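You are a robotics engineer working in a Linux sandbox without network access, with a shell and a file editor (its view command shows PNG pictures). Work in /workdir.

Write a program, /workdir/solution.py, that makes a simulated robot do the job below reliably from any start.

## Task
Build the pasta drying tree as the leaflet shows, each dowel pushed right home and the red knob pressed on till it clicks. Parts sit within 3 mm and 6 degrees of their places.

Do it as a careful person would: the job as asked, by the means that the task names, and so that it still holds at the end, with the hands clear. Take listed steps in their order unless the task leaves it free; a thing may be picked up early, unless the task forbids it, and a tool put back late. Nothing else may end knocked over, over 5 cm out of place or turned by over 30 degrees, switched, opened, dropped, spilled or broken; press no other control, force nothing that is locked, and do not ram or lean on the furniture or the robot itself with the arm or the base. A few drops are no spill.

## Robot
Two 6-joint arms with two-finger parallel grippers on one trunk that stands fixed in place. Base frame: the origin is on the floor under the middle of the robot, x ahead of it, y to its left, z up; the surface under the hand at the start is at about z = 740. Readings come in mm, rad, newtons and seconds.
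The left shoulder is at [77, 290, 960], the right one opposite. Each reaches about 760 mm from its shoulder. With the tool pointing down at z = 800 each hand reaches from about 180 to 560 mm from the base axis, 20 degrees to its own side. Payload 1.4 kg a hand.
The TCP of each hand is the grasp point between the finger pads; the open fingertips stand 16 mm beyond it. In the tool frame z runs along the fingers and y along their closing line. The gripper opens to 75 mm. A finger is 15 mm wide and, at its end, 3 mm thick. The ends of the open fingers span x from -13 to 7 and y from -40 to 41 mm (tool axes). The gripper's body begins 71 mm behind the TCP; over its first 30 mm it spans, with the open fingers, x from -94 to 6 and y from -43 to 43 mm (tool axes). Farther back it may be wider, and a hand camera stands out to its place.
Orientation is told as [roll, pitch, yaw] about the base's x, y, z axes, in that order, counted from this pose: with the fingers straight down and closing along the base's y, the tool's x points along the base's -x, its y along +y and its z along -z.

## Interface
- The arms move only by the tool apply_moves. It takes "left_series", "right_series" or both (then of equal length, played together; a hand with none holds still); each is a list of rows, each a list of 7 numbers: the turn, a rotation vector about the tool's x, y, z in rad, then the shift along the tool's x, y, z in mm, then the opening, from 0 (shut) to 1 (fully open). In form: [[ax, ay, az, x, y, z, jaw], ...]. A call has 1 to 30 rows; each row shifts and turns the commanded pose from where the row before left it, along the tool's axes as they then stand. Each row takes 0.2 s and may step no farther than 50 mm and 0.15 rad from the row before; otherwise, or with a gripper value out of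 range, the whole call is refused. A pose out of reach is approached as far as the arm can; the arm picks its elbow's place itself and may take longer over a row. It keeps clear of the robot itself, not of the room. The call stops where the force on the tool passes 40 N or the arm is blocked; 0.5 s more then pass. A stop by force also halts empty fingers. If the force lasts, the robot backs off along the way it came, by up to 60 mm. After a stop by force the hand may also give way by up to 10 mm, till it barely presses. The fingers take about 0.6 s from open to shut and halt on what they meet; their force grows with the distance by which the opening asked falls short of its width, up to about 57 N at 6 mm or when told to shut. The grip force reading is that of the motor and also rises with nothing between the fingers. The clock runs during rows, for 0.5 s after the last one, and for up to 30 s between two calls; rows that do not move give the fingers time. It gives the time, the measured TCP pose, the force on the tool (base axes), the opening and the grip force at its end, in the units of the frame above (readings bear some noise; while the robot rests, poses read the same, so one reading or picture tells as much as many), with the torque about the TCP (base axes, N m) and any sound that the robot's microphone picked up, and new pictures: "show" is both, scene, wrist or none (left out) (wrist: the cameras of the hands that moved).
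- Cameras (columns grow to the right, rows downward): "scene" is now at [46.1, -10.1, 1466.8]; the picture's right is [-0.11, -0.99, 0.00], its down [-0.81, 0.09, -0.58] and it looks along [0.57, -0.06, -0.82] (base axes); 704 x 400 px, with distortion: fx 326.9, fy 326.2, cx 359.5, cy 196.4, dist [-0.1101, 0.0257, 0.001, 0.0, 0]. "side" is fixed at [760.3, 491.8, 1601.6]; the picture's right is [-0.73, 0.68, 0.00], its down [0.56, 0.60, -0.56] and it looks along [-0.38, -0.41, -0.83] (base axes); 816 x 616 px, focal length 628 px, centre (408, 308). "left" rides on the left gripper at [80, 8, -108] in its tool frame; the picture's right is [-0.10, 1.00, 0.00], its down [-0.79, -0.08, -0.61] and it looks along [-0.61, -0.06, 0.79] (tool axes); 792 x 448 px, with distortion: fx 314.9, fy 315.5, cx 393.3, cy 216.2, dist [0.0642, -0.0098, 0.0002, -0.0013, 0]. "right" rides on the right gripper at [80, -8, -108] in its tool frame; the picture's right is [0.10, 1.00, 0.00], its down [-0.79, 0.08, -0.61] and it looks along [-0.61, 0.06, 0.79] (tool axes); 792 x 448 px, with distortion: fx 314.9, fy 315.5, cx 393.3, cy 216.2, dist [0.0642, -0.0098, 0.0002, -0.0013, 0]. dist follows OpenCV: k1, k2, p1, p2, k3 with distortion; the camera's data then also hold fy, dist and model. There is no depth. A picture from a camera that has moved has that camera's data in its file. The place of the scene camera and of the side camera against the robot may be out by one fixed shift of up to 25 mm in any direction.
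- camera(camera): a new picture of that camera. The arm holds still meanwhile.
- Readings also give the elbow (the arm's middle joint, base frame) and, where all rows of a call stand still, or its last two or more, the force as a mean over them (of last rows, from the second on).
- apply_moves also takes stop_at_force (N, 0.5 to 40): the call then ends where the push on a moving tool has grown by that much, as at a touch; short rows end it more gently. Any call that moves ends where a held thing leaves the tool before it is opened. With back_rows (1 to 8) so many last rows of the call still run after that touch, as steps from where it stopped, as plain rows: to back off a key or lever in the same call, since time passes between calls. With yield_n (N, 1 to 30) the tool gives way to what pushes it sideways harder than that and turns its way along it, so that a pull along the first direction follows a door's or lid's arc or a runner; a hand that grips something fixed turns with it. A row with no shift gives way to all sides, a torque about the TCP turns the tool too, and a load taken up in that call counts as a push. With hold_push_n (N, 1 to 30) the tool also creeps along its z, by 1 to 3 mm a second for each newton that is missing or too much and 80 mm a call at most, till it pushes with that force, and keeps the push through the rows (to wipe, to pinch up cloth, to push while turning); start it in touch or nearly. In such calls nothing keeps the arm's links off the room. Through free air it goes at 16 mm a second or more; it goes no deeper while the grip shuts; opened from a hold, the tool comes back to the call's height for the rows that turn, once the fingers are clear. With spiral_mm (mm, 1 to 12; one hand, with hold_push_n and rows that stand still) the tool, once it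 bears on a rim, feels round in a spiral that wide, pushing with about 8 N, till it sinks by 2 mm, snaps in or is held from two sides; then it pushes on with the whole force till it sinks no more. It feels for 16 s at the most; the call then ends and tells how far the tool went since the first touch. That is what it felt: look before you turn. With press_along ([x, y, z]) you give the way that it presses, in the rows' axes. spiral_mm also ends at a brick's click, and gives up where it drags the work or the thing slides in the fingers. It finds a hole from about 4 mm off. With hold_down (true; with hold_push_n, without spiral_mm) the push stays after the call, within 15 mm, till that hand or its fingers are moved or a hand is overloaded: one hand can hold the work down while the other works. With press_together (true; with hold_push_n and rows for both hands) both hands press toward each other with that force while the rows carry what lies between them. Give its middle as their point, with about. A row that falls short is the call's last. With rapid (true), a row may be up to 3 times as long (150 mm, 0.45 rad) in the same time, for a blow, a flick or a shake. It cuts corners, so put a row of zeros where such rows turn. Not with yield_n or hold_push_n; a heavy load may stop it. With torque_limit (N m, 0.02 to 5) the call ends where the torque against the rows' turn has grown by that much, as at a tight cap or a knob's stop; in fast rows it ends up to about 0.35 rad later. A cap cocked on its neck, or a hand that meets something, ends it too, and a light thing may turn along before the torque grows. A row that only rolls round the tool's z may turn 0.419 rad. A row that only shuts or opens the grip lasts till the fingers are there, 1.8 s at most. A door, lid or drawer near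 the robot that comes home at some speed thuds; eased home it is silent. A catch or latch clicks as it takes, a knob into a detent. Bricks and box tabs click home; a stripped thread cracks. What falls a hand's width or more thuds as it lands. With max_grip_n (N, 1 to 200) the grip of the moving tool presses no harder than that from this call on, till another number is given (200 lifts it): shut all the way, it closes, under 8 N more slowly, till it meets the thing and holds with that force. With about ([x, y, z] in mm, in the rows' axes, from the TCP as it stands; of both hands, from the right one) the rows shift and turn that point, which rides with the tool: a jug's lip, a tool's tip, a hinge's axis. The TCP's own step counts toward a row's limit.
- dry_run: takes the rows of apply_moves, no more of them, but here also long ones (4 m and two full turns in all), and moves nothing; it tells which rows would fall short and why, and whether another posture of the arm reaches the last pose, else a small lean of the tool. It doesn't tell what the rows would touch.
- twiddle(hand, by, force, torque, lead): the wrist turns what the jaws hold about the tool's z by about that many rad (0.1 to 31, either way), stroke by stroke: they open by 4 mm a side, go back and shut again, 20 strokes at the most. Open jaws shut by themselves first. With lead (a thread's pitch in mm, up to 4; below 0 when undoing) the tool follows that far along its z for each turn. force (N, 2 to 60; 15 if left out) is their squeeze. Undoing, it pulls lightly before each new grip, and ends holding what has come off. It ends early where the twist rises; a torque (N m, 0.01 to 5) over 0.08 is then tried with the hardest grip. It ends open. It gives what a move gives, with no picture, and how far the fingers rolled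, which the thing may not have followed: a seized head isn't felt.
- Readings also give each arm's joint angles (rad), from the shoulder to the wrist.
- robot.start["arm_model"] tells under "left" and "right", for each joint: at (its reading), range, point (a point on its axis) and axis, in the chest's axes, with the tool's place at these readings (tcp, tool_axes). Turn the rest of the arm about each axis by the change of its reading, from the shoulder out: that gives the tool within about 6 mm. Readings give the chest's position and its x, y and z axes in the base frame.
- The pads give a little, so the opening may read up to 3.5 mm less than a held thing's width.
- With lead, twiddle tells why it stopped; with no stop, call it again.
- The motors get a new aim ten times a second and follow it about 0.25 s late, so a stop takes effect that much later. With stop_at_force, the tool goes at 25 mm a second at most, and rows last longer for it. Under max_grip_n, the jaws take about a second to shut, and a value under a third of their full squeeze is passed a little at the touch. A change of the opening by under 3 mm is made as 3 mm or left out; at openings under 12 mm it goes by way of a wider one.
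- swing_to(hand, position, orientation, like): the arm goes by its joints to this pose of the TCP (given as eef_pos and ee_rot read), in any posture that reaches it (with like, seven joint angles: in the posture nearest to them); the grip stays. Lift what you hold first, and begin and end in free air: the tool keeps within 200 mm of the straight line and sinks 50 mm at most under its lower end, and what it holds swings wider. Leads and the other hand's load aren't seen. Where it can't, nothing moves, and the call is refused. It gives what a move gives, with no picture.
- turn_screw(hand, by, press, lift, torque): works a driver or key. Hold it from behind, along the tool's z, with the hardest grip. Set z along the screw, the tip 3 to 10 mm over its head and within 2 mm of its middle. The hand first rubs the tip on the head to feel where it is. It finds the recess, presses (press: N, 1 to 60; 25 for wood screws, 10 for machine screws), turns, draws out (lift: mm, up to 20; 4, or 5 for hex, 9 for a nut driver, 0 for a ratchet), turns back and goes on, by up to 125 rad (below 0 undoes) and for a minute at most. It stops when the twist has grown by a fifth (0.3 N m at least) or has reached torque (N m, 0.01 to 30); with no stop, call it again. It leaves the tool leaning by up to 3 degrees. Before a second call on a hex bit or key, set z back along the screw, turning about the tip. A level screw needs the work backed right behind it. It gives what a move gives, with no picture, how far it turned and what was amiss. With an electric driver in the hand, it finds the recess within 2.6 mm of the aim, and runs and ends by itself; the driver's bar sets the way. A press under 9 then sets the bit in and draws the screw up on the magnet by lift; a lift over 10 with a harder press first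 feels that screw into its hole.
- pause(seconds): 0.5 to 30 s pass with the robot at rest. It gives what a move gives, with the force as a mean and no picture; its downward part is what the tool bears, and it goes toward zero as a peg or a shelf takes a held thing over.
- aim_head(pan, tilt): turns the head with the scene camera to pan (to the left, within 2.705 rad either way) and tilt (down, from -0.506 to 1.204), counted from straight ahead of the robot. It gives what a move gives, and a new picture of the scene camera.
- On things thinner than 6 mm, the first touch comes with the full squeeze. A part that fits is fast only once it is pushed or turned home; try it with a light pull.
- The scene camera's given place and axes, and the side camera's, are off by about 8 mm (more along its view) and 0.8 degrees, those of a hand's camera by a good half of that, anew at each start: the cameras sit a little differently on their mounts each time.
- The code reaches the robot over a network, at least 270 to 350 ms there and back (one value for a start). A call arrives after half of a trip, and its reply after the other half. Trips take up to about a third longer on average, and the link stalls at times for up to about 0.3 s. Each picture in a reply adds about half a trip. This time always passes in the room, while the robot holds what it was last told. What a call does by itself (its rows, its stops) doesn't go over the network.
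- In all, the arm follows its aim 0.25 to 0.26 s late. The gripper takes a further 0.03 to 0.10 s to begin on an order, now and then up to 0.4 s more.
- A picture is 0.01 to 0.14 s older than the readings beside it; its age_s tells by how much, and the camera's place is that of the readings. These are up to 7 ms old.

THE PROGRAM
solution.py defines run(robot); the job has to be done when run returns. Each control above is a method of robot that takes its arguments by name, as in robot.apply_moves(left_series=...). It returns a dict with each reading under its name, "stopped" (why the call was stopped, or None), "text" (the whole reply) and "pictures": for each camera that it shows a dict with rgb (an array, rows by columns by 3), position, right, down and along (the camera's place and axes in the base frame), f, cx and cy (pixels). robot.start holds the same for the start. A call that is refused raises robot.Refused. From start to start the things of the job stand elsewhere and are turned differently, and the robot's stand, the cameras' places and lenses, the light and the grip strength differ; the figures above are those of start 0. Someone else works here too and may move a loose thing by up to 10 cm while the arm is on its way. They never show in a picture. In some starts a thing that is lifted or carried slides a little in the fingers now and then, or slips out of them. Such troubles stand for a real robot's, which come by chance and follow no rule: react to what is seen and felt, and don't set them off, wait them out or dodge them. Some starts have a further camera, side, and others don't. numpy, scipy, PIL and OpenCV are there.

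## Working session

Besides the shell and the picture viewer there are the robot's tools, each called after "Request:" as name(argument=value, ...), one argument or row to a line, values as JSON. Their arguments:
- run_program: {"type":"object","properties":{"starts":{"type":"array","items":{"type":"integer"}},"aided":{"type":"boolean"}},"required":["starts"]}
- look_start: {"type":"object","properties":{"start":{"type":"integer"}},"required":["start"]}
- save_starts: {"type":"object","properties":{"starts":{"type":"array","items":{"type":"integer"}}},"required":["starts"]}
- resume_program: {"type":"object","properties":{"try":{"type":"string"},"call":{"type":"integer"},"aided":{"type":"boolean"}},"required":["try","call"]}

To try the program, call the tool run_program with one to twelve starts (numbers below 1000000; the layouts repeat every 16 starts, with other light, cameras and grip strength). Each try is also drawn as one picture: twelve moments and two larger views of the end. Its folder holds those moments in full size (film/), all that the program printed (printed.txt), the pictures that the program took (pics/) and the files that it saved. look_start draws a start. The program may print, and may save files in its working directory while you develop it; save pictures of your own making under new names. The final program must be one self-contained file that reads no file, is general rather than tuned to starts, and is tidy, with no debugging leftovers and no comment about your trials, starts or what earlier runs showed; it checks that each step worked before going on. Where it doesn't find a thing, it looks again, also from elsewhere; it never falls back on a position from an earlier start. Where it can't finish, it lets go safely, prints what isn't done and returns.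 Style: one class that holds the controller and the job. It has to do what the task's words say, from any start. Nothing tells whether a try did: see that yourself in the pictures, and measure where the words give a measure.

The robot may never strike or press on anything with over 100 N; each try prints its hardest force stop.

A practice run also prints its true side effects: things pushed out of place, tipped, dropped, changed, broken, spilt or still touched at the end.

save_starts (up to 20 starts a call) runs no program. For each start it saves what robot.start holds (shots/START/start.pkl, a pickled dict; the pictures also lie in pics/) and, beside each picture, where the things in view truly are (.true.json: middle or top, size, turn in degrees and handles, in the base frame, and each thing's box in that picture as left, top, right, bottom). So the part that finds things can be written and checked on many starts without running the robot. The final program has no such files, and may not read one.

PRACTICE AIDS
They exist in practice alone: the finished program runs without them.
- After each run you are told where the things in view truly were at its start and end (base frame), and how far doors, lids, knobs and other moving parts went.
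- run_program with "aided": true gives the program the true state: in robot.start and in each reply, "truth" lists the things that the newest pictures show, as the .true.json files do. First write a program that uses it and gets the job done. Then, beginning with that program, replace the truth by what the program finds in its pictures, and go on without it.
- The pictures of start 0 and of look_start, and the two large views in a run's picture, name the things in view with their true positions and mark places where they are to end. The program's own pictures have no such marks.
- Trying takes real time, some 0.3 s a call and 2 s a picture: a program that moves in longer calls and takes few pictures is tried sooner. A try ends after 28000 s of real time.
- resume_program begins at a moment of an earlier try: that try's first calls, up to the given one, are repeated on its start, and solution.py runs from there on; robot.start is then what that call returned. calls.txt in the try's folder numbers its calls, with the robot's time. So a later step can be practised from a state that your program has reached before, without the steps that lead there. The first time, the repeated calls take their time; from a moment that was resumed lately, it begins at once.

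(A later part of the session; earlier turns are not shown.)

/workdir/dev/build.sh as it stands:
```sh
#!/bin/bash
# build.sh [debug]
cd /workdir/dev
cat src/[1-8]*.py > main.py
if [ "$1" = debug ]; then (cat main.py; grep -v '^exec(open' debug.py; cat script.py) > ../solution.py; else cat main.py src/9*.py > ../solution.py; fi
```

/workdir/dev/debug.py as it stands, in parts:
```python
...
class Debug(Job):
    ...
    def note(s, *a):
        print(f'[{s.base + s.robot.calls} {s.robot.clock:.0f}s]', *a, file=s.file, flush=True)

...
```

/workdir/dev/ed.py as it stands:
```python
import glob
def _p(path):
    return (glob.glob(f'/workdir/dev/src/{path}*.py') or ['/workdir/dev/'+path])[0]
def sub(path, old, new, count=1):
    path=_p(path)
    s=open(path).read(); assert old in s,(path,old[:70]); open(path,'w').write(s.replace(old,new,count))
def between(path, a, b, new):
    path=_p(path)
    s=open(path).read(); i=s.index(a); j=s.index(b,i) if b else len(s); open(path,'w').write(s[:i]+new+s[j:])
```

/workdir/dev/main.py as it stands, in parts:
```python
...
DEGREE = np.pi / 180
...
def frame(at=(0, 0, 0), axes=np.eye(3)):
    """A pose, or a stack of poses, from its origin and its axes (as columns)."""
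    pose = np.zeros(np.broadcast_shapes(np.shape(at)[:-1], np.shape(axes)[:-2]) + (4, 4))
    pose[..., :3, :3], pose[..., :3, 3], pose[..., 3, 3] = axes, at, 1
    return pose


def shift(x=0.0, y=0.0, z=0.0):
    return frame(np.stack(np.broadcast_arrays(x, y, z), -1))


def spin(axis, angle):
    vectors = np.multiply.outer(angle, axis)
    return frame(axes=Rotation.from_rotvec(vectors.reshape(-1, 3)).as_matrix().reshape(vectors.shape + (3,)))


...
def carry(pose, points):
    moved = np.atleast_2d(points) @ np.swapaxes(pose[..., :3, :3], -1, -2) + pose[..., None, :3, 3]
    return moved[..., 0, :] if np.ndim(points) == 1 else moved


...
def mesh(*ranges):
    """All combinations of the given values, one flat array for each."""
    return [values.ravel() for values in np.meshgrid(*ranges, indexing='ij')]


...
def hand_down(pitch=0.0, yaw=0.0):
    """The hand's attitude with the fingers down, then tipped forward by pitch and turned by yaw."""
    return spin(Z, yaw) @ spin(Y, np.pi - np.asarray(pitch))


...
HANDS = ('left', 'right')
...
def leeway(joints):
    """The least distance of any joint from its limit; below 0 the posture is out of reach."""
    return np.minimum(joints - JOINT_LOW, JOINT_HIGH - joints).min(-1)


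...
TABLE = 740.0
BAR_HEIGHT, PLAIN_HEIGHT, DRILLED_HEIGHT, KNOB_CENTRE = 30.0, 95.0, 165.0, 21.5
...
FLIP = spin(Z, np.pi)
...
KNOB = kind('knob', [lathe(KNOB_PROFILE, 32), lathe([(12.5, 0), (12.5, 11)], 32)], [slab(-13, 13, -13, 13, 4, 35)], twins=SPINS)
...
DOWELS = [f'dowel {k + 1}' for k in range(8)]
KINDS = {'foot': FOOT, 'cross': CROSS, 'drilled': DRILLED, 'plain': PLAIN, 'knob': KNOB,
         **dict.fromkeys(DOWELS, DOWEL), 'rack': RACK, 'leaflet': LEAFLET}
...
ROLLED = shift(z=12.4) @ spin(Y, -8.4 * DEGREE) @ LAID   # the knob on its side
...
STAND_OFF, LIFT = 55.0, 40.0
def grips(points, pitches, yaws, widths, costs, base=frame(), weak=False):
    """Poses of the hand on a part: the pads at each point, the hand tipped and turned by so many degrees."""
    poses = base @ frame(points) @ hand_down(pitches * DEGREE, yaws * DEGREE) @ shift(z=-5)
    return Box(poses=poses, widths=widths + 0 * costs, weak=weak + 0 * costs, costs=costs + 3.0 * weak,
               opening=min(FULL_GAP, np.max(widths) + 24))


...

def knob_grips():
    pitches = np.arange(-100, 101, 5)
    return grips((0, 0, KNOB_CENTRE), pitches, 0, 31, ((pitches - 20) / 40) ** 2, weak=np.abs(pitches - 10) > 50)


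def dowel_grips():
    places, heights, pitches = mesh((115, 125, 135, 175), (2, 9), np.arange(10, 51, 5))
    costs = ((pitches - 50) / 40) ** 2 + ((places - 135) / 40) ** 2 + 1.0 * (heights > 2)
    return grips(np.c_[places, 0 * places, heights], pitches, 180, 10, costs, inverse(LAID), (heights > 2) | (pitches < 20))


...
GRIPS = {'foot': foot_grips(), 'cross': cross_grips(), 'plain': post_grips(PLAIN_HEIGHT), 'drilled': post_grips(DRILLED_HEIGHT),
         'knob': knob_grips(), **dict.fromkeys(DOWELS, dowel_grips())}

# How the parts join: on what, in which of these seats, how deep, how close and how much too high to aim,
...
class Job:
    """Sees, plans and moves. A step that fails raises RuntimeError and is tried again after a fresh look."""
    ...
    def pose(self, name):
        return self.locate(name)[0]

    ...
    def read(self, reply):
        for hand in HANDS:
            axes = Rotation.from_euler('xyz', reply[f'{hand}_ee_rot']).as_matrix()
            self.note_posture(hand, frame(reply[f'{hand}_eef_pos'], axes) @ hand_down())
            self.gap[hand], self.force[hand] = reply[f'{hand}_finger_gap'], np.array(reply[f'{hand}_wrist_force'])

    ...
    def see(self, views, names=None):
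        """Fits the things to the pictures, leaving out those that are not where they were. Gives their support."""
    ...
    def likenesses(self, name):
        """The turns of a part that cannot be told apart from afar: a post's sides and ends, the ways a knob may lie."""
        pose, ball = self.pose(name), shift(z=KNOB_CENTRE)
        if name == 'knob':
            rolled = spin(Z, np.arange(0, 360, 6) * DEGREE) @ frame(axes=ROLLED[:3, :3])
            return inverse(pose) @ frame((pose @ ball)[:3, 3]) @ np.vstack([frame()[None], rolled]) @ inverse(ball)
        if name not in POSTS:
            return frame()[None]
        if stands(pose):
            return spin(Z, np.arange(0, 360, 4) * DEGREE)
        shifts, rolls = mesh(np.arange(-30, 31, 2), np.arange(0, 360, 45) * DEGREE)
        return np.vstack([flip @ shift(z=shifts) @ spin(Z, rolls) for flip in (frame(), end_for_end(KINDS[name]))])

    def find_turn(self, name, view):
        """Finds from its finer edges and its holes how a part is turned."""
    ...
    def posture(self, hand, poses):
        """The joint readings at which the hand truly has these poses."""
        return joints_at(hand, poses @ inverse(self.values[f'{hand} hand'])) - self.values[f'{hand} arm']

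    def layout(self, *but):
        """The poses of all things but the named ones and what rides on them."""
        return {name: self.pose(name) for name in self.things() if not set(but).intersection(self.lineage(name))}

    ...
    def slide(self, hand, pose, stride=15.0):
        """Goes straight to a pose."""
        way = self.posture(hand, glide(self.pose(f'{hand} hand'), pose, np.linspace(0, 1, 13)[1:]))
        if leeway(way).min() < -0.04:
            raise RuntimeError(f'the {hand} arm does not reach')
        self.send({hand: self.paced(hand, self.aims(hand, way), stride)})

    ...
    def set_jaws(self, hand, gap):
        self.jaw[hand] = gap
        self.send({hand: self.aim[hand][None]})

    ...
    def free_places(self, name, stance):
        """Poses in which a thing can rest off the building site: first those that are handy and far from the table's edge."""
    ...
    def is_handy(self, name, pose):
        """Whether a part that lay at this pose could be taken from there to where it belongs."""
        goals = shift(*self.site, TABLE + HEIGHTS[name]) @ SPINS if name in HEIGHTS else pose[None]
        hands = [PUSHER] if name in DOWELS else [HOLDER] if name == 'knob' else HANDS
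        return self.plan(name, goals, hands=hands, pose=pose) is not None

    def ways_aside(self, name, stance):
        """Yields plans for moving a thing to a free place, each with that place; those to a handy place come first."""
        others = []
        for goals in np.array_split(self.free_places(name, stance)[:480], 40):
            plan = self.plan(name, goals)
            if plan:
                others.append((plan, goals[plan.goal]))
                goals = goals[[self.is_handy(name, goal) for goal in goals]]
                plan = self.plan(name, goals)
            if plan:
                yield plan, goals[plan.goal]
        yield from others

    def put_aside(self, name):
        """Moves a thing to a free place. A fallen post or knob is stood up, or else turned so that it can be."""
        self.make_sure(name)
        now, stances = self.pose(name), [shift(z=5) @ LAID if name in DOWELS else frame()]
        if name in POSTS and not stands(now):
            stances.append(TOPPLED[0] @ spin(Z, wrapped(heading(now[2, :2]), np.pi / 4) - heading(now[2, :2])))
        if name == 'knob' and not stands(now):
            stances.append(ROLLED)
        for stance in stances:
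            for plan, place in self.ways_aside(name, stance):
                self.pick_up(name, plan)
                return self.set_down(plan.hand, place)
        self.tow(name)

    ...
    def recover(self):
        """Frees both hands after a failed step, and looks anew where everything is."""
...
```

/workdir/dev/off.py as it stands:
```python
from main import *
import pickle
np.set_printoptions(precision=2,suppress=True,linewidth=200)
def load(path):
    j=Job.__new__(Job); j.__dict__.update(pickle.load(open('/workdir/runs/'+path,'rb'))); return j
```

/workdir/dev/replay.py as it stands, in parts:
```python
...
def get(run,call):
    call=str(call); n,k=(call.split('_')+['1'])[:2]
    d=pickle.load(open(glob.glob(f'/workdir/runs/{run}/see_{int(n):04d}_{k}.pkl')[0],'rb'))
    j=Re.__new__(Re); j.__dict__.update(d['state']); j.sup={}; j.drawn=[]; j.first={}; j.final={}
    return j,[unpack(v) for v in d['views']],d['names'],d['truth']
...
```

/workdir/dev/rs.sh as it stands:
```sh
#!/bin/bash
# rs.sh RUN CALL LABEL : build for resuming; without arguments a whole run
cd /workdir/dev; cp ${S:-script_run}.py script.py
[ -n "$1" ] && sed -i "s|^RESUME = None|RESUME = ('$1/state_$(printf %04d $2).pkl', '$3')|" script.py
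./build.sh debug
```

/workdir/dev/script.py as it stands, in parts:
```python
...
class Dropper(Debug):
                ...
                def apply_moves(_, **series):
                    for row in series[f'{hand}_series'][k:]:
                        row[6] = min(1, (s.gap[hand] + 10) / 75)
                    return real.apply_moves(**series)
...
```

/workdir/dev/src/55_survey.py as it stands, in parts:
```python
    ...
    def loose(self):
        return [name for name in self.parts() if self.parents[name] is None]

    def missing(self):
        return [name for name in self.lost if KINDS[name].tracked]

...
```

View /tmp/m.png

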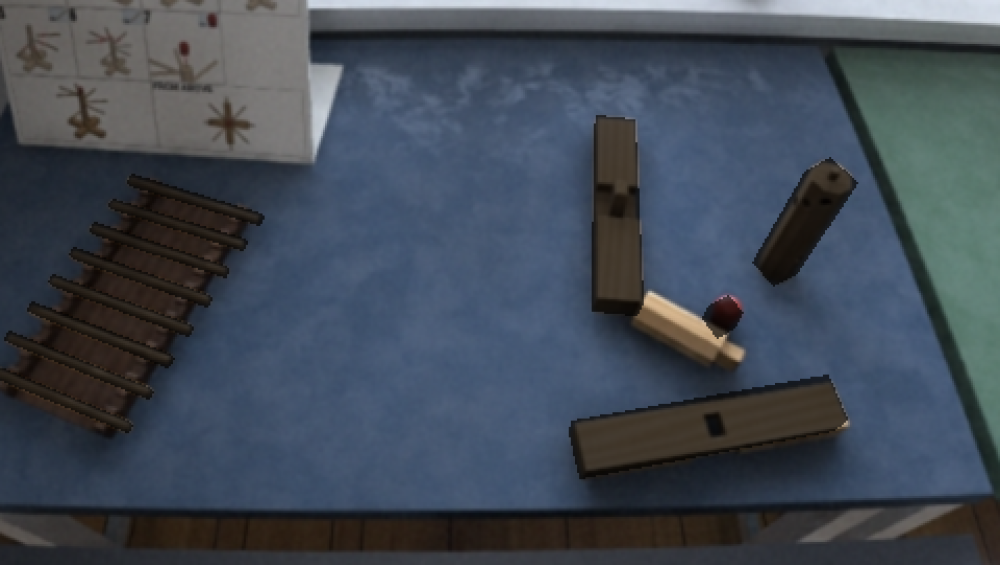

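```bash
cd /workdir/dev; export OMP_NUM_THREADS=1 OPENBLAS_NUM_THREADS=1; for s in 0 2 5 7 8 10 11 12 13; do echo == $s; grep -E "FAIL|INSPECTED knob|GRIP knob|DONE the knob" ../runs/041_start$s/notes.txt | grep -v 'test drop' | cut -c1-130 | awk '!/INSPECTED/ || n++<2' | head -12; done; cat > t5.py <<'E'
from off import *
j=load('041_start2/state_0037.pkl')
P=j.pose('knob'); print(P, j.site, j.taken)
G=GRIPS['knob']
for hand in HANDS:
    holds=(P@KNOB.twins)[:,None]@G.poses
    joints=j.posture(hand,np.array([holds,holds@shift(z=-STAND_OFF),frame(LIFT*Z)@holds]))
    reached=leeway(joints).min(0)>0.02
    room=j.room(hand,joints[:2,reached],G.opening,j.layout(),touch=['knob']).min(0)
    print(hand,reached.sum(),np.sort(room)[::-1][:20])
E
python3 t5.py
```

```text
== 0
[15 40s] GRIP knob right p25 [-2.  0. 26.] cost 0.2
[32 68s] INSPECTED knob [ 304. -471.  755.] [-0.43 -0.89  0.15] -116 [([312.0, -478.0, 755.0], 146.0, 84)]
[61 136s] INSPECTED knob [ 300. -477.  755.] [-0.72 -0.68  0.15] -137 [([312.0, -478.0, 755.0], 146.0, 84)]
[261 540s] GRIP knob right p40 [-3.  0. 25.] cost 1.1
[308 624s] DONE the knob True 107s real 128s cpu 232MB
== 2
[15 38s] GRIP knob right p15 [ 1.  0. 26.] cost 0.9
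[35 80s] INSPECTED knob [ 388. -181.  755.] [0.71 0.69 0.15] 44 [([384.0, -180.0, 755.0], 125.0, 84)]
[37 84s] FAIL the foot bar RuntimeError('no hand reaches the knob') tow:1603 < tow:2029 < put_aside:1576 < clear_site:1845 < lay_f
[41 101s] INSPECTED knob [ 389. -182.  755.] [0.73 0.67 0.15] 43 [([384.0, -180.0, 755.0], 125.0, 84)]
[43 105s] FAIL the foot bar RuntimeError('no hand reaches the knob') tow:1603 < tow:2029 < put_aside:1576 < clear_site:1845 < lay_
[50 126s] FAIL the foot bar RuntimeError('no hand reaches the knob') tow:1603 < tow:2029 < put_aside:1576 < clear_site:1845 < lay_
[56 146s] FAIL the foot bar RuntimeError('no hand reaches the knob') tow:1603 < tow:2029 < put_aside:1576 < clear_site:1845 < lay_
[63 168s] FAIL the foot bar RuntimeError('no hand reaches the knob') tow:1603 < tow:2029 < put_aside:1576 < clear_site:1845 < lay_
[69 188s] FAIL the foot bar RuntimeError('no hand reaches the knob') tow:1603 < tow:2029 < put_aside:1576 < clear_site:1845 < lay_
== 5
[14 38s] GRIP knob right p5 [-0.  0. 26.] cost 0.5
[33 70s] INSPECTED knob [ 361. -357.  755.] [0.98 0.11 0.15] 7 [([356.0, -357.0, 755.0], -79.0, 84)]
[79 149s] FAIL the foot bar RuntimeError('no hand reaches the knob') tow:1603 < tow:2029 < put_aside:1576 < clear_site:1845 < lay_
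[84 162s] INSPECTED knob [ 359. -358.  755.] [0.97 0.22 0.15] 13 [([356.0, -357.0, 755.0], -79.0, 84)]
[87 169s] FAIL the foot bar RuntimeError('no hand reaches the knob') tow:1603 < tow:2029 < put_aside:1576 < clear_site:1845 < lay_
[95 191s] FAIL the foot bar RuntimeError('no hand reaches the knob') tow:1603 < tow:2029 < put_aside:1576 < clear_site:1845 < lay_
[103 212s] FAIL the foot bar RuntimeError('no hand reaches the knob') tow:1603 < tow:2029 < put_aside:1576 < clear_site:1845 < lay
[111 234s] FAIL the foot bar RuntimeError('no hand reaches the knob') tow:1603 < tow:2029 < put_aside:1576 < clear_site:1845 < lay
[119 255s] FAIL the foot bar RuntimeError('no hand reaches the knob') tow:1603 < tow:2029 < put_aside:1576 < clear_site:1845 < lay
== 7
[14 36s] GRIP knob right p20 [-2.  0. 26.] cost 0.2
[35 76s] INSPECTED knob [ 364. -378.  760.] [-0. -0.  1.] -91 [([361.0, -372.0, 758.0], 38.0, 0)]
[40 94s] FAIL the foot bar RuntimeError('the foot bar is not where it was') inspect:1371 < inspect:2135 < make_sure:1380 < choose_
[45 110s] INSPECTED knob [ 365. -380.  760.] [-0. -0.  1.] -100 [([361.0, -372.0, 758.0], 38.0, 0)]
[268 547s] GRIP knob right p35 [-3.  0. 26.] cost 0.2
[279 576s] FAIL the knob RuntimeError('stopped in row 9 (right hand): the held thing left the tool; the commanded pose is now the 
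[289 598s] GRIP knob right p40 [-3.  0. 25.] cost 1.6
[344 694s] DONE the knob True 163s real 103s cpu 232MB
== 8
[14 37s] GRIP knob right p15 [ 1.  0. 26.] cost 0.9
[34 74s] INSPECTED knob [ 312. -322.  755.] [-0.99  0.06  0.15] 176 [([322.0, -316.0, 756.0], -94.0, 113)]
[36 81s] GRIP knob right p65 [ 5.  0. 24.] cost 8.9
[78 166s] INSPECTED knob [ 371. -388.  755.] [-0.75  0.64  0.15] 139 [([385.0, -382.0, 756.0], -117.0, 113)]
[146 305s] FAIL the cross bar RuntimeError('stopped in row 6 (right hand): the held thing left the tool; the commanded pose is now
[288 606s] GRIP knob right p30 [-2.  0. 26.] cost 0.2
[393 775s] FAIL the knob RuntimeError('the knob does not go in') enter:1693 < mount:1746 < add_part:1875
[413 819s] GRIP knob right p40 [ 3.  0. 25.] cost 5.4
[463 898s] DONE the knob True 381s real 165s cpu 229MB
== 10
[14 37s] GRIP knob right p20 [-2.  0. 26.] cost 0.2
[34 80s] INSPECTED knob [ 476. -367.  755.] [-0.96  0.22  0.15] 167 [([484.0, -377.0, 755.0], -144.0, 84)]
[65 153s] INSPECTED knob [ 485. -369.  755.] [-0.96  0.23  0.15] 167 [([484.0, -377.0, 755.0], -144.0, 84)]
[263 524s] GRIP knob right p40 [ 3.  0. 25.] cost 5.7
[318 623s] DONE the knob True 122s real 92s cpu 234MB
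== 11
[14 36s] GRIP knob right p20 [-2.  0. 26.] cost 0.2
[32 69s] INSPECTED knob [ 513. -400.  755.] [ 0.81 -0.57  0.15] -35 [([513.0, -397.0, 755.0], 44.0, 84)]
[102 202s] INSPECTED knob [ 512. -398.  755.] [ 0.74 -0.66  0.15] -42 [([513.0, -397.0, 755.0], 44.0, 84)]
[110 224s] FAIL the foot bar RuntimeError('the foot bar is not where it was') inspect:1371 < inspect:2135 < recover:1918 < <lambda
[299 558s] GRIP knob right p80 [-5.  0. 22.] cost 6.0
[386 699s] FAIL the knob RuntimeError('the knob does not go in') enter:1693 < mount:1746 < add_part:1875
[408 747s] GRIP knob right p80 [-5.  0. 22.] cost 6.1
[499 884s] FAIL the knob RuntimeError('the knob does not go in') enter:1693 < mount:1746 < add_part:1875
[519 928s] GRIP knob right p80 [-5.  0. 22.] cost 6.2
[529 947s] FAIL the knob RuntimeError('the fingers missed the knob') take_hold:1479 < take_hold:2066 < pick_up:1508 < fetch:1621 <
[539 967s] GRIP knob right p90 [-5.  0. 22.] cost 6.8
[633 1108s] FAIL the knob RuntimeError('the knob does not go in') enter:1693 < mount:1746 < add_part:1875
== 12
[14 38s] GRIP knob right p20 [-2.  0. 26.] cost 0.2
[34 77s] INSPECTED knob [ 355. -411.  755.] [0.4  0.9  0.15] 66 [([349.0, -414.0, 755.0], 157.0, 84)]
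[40 96s] FAIL the foot bar RuntimeError('the foot bar is not where it was') inspect:1371 < inspect:2135 < make_sure:1380 < choose_
[45 111s] INSPECTED knob [ 354. -411.  755.] [0.4  0.9  0.15] 66 [([349.0, -414.0, 755.0], 157.0, 84)]
[281 571s] GRIP knob right p40 [-3.  0. 25.] cost 1.0
[328 659s] DONE the knob True 112s real 102s cpu 228MB
== 13
[14 38s] GRIP knob right p15 [-1.  0. 26.] cost 0.2
[34 82s] INSPECTED knob [ 454. -189.  755.] [-0.91 -0.38  0.15] -158 [([453.0, -189.0, 755.0], 116.0, 84)]
[59 133s] GRIP knob right p40 [ 3.  0. 25.] cost 3.2
[68 150s] FAIL the foot bar RuntimeError('the right arm finds no free way') travel:1217 < travel:2132 < set_down:1534 < put_aside:
[85 191s] INSPECTED knob [ 456. -184.  755.] [-0.86 -0.48  0.15] -151 [([453.0, -185.0, 755.0], 116.0, 84)]
[88 201s] GRIP knob right p85 [ 5.  0. 22.] cost 11.6
[129 297s] GRIP knob right p85 [ 5.  0. 22.] cost 11.8
[335 688s] GRIP knob right p40 [-3.  0. 25.] cost 1.3
[384 775s] DONE the knob True 113s real 109s cpu 243MB
[[  -0.11    0.69    0.71  374.77]
 [  -0.1    -0.72    0.69 -194.63]
 [   0.99    0.      0.15  752.37]
 [   0.      0.      0.      1.  ]] [400. -60.] {}
left 150 [-3.02 -3.28 -3.49 -3.65 -3.71 -3.75 -3.78 -3.79 -4.19 -7.42 -7.46 -9.18 -9.19 -9.41 -9.42 -9.59 -9.6  -9.73 -9.73 -9.74]
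right 62 [ 4.06  2.15 -2.71 -3.02 -3.02 -3.28 -3.49 -3.65 -3.75 -3.78 -3.79 -6.73 -7.42 -7.46 -7.61 -9.19 -9.42 -9.42 -9.6  -9.6 ]
```

```bash
cd /workdir/dev; export OMP_NUM_THREADS=1 OPENBLAS_NUM_THREADS=1; python3 - <<'E'
from ed import *
between('30','def knob_grips','def dowel_grips','''def knob_grips(lowest, highest):
    """Round the ball; with the fingers less far over it where the table is in their way."""
    pitches, backs = mesh(np.arange(lowest, highest + 1, 5), (0, 4))
    points = KNOB_CENTRE * Z - backs[:, None] * hand_down(pitches * DEGREE)[:, :3, 2]
    return grips(points, pitches, 0, 31, ((pitches - 20) / 40) ** 2 + 0.5 * backs)


''')
sub('30',"""         'knob': knob_grips(), **dict.fromkeys(DOWELS, dowel_grips())}
""","""         'knob': knob_grips(-40, 60), **dict.fromkeys(DOWELS, dowel_grips())}
SHIFTING_GRIPS = {**GRIPS, 'knob': knob_grips(-100, 100)}   # for moving a part aside
""")
sub('75',"""        others = []
        for goals in np.array_split(self.free_places(name, stance)[:480], 40):
            plan = self.plan(name, goals)
            if plan:
                others.append((plan, goals[plan.goal]))
                goals = goals[[self.is_handy(name, goal) for goal in goals]]
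                plan = self.plan(name, goals)
""","""        others, planner = [], partial(self.plan, name, grips=SHIFTING_GRIPS[name])
        for goals in np.array_split(self.free_places(name, stance)[:480], 40):
            plan = planner(goals)
            if plan:
                others.append((plan, goals[plan.goal]))
                goals = goals[[self.is_handy(name, goal) for goal in goals]]
                plan = planner(goals)
""")
sub('75',"stances.append(ROLLED)","stances += [ROLLED, ROLLED @ FLIP]")
E
cat src/[1-8]*.py > main.py; cat > t5.py <<'E'
from off import *
import time
j=load('041_start2/state_0037.pkl')
for n in ('foot','cross','plain','drilled'): j.lost.add(n)
for x,y in ((380,-190),(360,-360),(500,-390),(300,-470),(470,-140)):
    out=[]
    for h in range(0,360,45):
        j.values['knob']=shift(x,y,TABLE)@spin(Z,(h+7)*DEGREE)@ROLLED; t=time.time()
        r='H' if j.is_handy('knob',j.pose('knob')) else '-'
        for k,st in enumerate((frame(),ROLLED,ROLLED@FLIP)):
            w=next(j.ways_aside('knob',st),None)
            if w: r+='SRF'[k]+f"{np.degrees(np.arccos(-w[0].grip[2,2])):.0f}"+('h' if j.is_handy('knob',w[1]) else ''); break
        out.append(f'{r}({time.time()-t:.0f})')
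    print(x,y,*out,flush=True)
E
python3 t5.py
```

```text
380 -190 -F65h(3) HS50h(4) HS40h(1) HS40h(1) -S45h(1) HS35h(1) HS40h(1) HS50h(1)
360 -360 HF60h(3) HS40h(1) HS40h(1) HS40h(1) -R55h(3) HS40h(1) HS40h(1) HF60h(2)
500 -390 -F85h(2) HR100h(1) HS40h(1) HS35h(1) HS35h(1) HS40h(1) HS50h(1) -F80h(2)
300 -470 HS50h(1) HS40h(1) HS40h(1) -R65h(2) HS35h(1) HS40h(1) HS50h(1) HF60h(2)
470 -140 -F80h(2) -F80h(4) HS50h(1) HS40h(1) HS35h(1) HS35h(1) HS40h(1) HR85h(1)
```

```bash
cd /workdir/dev; export OMP_NUM_THREADS=1 OPENBLAS_NUM_THREADS=1; python3 - <<'E'
from ed import *
sub('30',"knob_grips(-100, 100)","knob_grips(-140, 140)")
sub('50',"np.vstack([frame()[None], rolled])","np.vstack([[frame(), spin(X, np.pi)], rolled])")
E
cat src/[1-8]*.py > main.py; cat > t5.py <<'E'
from replay import *
import re
for run in sorted(glob.glob('/workdir/runs/041_*')):
    notes=open(run+'/notes.txt').read(); run=run.split('/')[-1]; out=[]
    for c in re.findall(r'\[(\d+) \d+s\] INSPECTED knob',notes)[:4]:
        j,views,names,truth=get(run,c); j.see(views); j.find_turn('knob',views[0])
        t=[t['tilt'] for t in truth if t['name']=='top knob']
        out.append(f"{np.degrees(np.arccos(j.pose('knob')[2,2])):.0f}/{t}")
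    print(run,*out,flush=True)
from off import *
j=load('041_start2/state_0037.pkl')
for n in ('foot','cross','plain','drilled'): j.lost.add(n)
for x,y in ((380,-190),(360,-360),(500,-390),(600,-150)):
        j.values['knob']=shift(x,y,TABLE+37)@spin(X,np.pi); t=time.time()
        r='H' if j.is_handy('knob',j.pose('knob')) else '-'
        for k,st in enumerate((frame(),ROLLED,ROLLED@FLIP)):
            w=next(j.ways_aside('knob',st),None)
            if w: r+='SRF'[k]+f"{np.degrees(np.arccos(-w[0].grip[2,2])):.0f}"+('h' if j.is_handy('knob',w[1]) else ''); break
        print(x,y,r,time.time()-t)
E
python3 t5.py; cat script_drop.py | head -40
```

```text
041_start0 82/[84] 82/[84] 82/[84]
041_start1 0/[0] 0/[0] nan/[0] nan/[0]
041_start10 82/[84] 82/[84] 82/[84]
041_start11 82/[84] 82/[84] 82/[84] 82/[84]
041_start12 82/[84] 82/[84] 82/[84] 82/[84]
041_start13 82/[84] 82/[84] 82/[84] 82/[84]
041_start2 82/[84] 82/[84] 82/[84] 82/[84]
041_start3 0/[180] 82/[172] 82/[172] 82/[172]
041_start4 0/[0] nan/[0] nan/[0]
041_start5 82/[84] 82/[84] 82/[84] 82/[84]
041_start7 0/[0] 0/[0] 0/[0] nan/[0]
041_start8 82/[113] 82/[113] 82/[113] 0/[113]
380 -190 - 6.2227747440338135
360 -360 - 4.682120323181152
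500 -390 - 3.9311745166778564
600 -150 - 4.703585624694824
MAXFAIL = 12
RESUME = None
DROPS = ('plain', 'drilled', 'dowel')
LAST = 'dowel 2'


class Dropper(Debug):
    def travel(s, hand, goal):
        name = s.taken[hand].name.split()[0] if hand in s.taken else None
        done = s.__dict__.setdefault('drops', [])
        if name in DROPS and name not in done:
            done.append(name)
            share = np.random.default_rng(int(abs(s.joints[hand][0]) * 1e6)).uniform(0.1, 0.8)
            corners = [s.joints[hand], *s.route(hand, goal)]
            way = s.paced(hand, s.aims(hand, np.linspace(corners[0], corners[1], 30)[1:]), 38)[:26]
            k, real = int(share * len(way)), s.robot.robot
            class Open:
                def apply_moves(_, **series):
                    for row in series[f'{hand}_series'][k:]:
                        row[6] = min(1, (s.gap[hand] + 10) / 75)
                    return real.apply_moves(**series)
            s.robot.robot = Open()
            try:
                s.send({hand: way[:k + 3]})
            finally:
                s.robot.robot = real
            s.set_jaws(hand, 0.0)
            s.note('DROP', name, s.pose(f'{hand} hand')[:3, 3].round(), s.gap[hand])
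            raise RuntimeError('test drop')
        super().travel(hand, goal)

    def survey(s):
        super().survey()
        s.note('LYING', [(t['name'], t['centre'], t['yaw'], t['tilt']) for t in s.robot.truth or []
                         if t['name'] != 'dowel' and t['tilt'] > 5 or t['name'] == 'dowel' and abs(t['centre'][2] - 761) > 1.5],
               [(n, carry(s.pose(n), KINDS[n].middle).round(), s.pose(n)[:3, 2].round(2)) for n in s.loose() if n in s.unchecked and (
                   n in POSTS and s.pose(n)[2, 2] < 0.5 or n in DOWELS and s.pose(n)[2, 3] < 757)], s.missing())


def run(robot):/workdir/dev/t5.py:8: RuntimeWarning: invalid value encountered in arccos
  out.append(f"{np.degrees(np.arccos(j.pose('knob')[2,2])):.0f}/{t}")
```

```bash
cd /workdir/dev; python3 - <<'E'
from ed import *
sub('30',"knob_grips(-140, 140)","knob_grips(-100, 100)")
sub('50',"np.vstack([[frame(), spin(X, np.pi)], rolled])","np.vstack([frame()[None], rolled])")
E
cat > script_drop3.py <<'E'
MAXFAIL = 14
RESUME = None
DROPS = ('cross', 'plain', 'drilled')


class Dropper(Debug):
    def bring(s, name, join, costs, hands):
        hand = super().bring(name, join, costs, hands)
        done = s.__dict__.setdefault('drops', [])
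        if name.split()[0] in DROPS and name.split()[0] not in done:
            done.append(name.split()[0])
            rng = np.random.default_rng(int(abs(s.joints[hand][0]) * 1e6))
            s.slide(hand, shift(*rng.normal(0, 14, 2)) @ s.pose(f'{hand} hand'))
            s.robot.apply_moves(**{f'{hand}_series': [[0] * 6 + [min(1, (s.gap[hand] + 8) / 75)]] * 4})
            s.set_jaws(hand, 0.0)
            s.note('DROP', name, s.pose(f'{hand} hand')[:3, 3].round(), s.gap[hand])
        return hand

    def inspect(s, name):
        super().inspect(name)
        if name in s.dropped:
            s.note('INSPECTED', name, carry(s.pose(name), KINDS[name].middle).round(), s.pose(name)[:3, 2].round(2),
                   [(t['centre'], t['yaw'], t['tilt']) for t in s.robot.truth or [] if TRUE.get(t['name']) == name])

    def survey(s):
        super().survey()
        s.note('LYING', [(t['name'], t['centre'], t['tilt']) for t in s.robot.truth or [] if TRUE.get(t['name']) in s.dropped and TRUE.get(t['name']) not in s.placed],
               [(n, carry(s.pose(n), KINDS[n].middle).round(), s.pose(n)[:3, 2].round(2)) for n in s.loose() if n in s.dropped], s.missing())


def run(robot):
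    j = Dropper(robot, RESUME and RESUME[0])
    steps = j.steps()[:5]; labels = [l for l, _ in steps]
    if RESUME:
        label = RESUME[1].lstrip('!'); j.fails = 0
        steps = steps[labels.index(label):]
        if RESUME[1][0] == '!':
            steps = [('recover', lambda: Job.recover(j))] + steps
    j.steps = lambda: steps
    try:
        j.run()
    except SystemExit:
        pass
E
S=script_drop3 ./rs.sh; df -h /workdir | tail -1; rm -rf ../runs/037_*
```

```text
/dev/vda        252G   13G   69G  16% /
```

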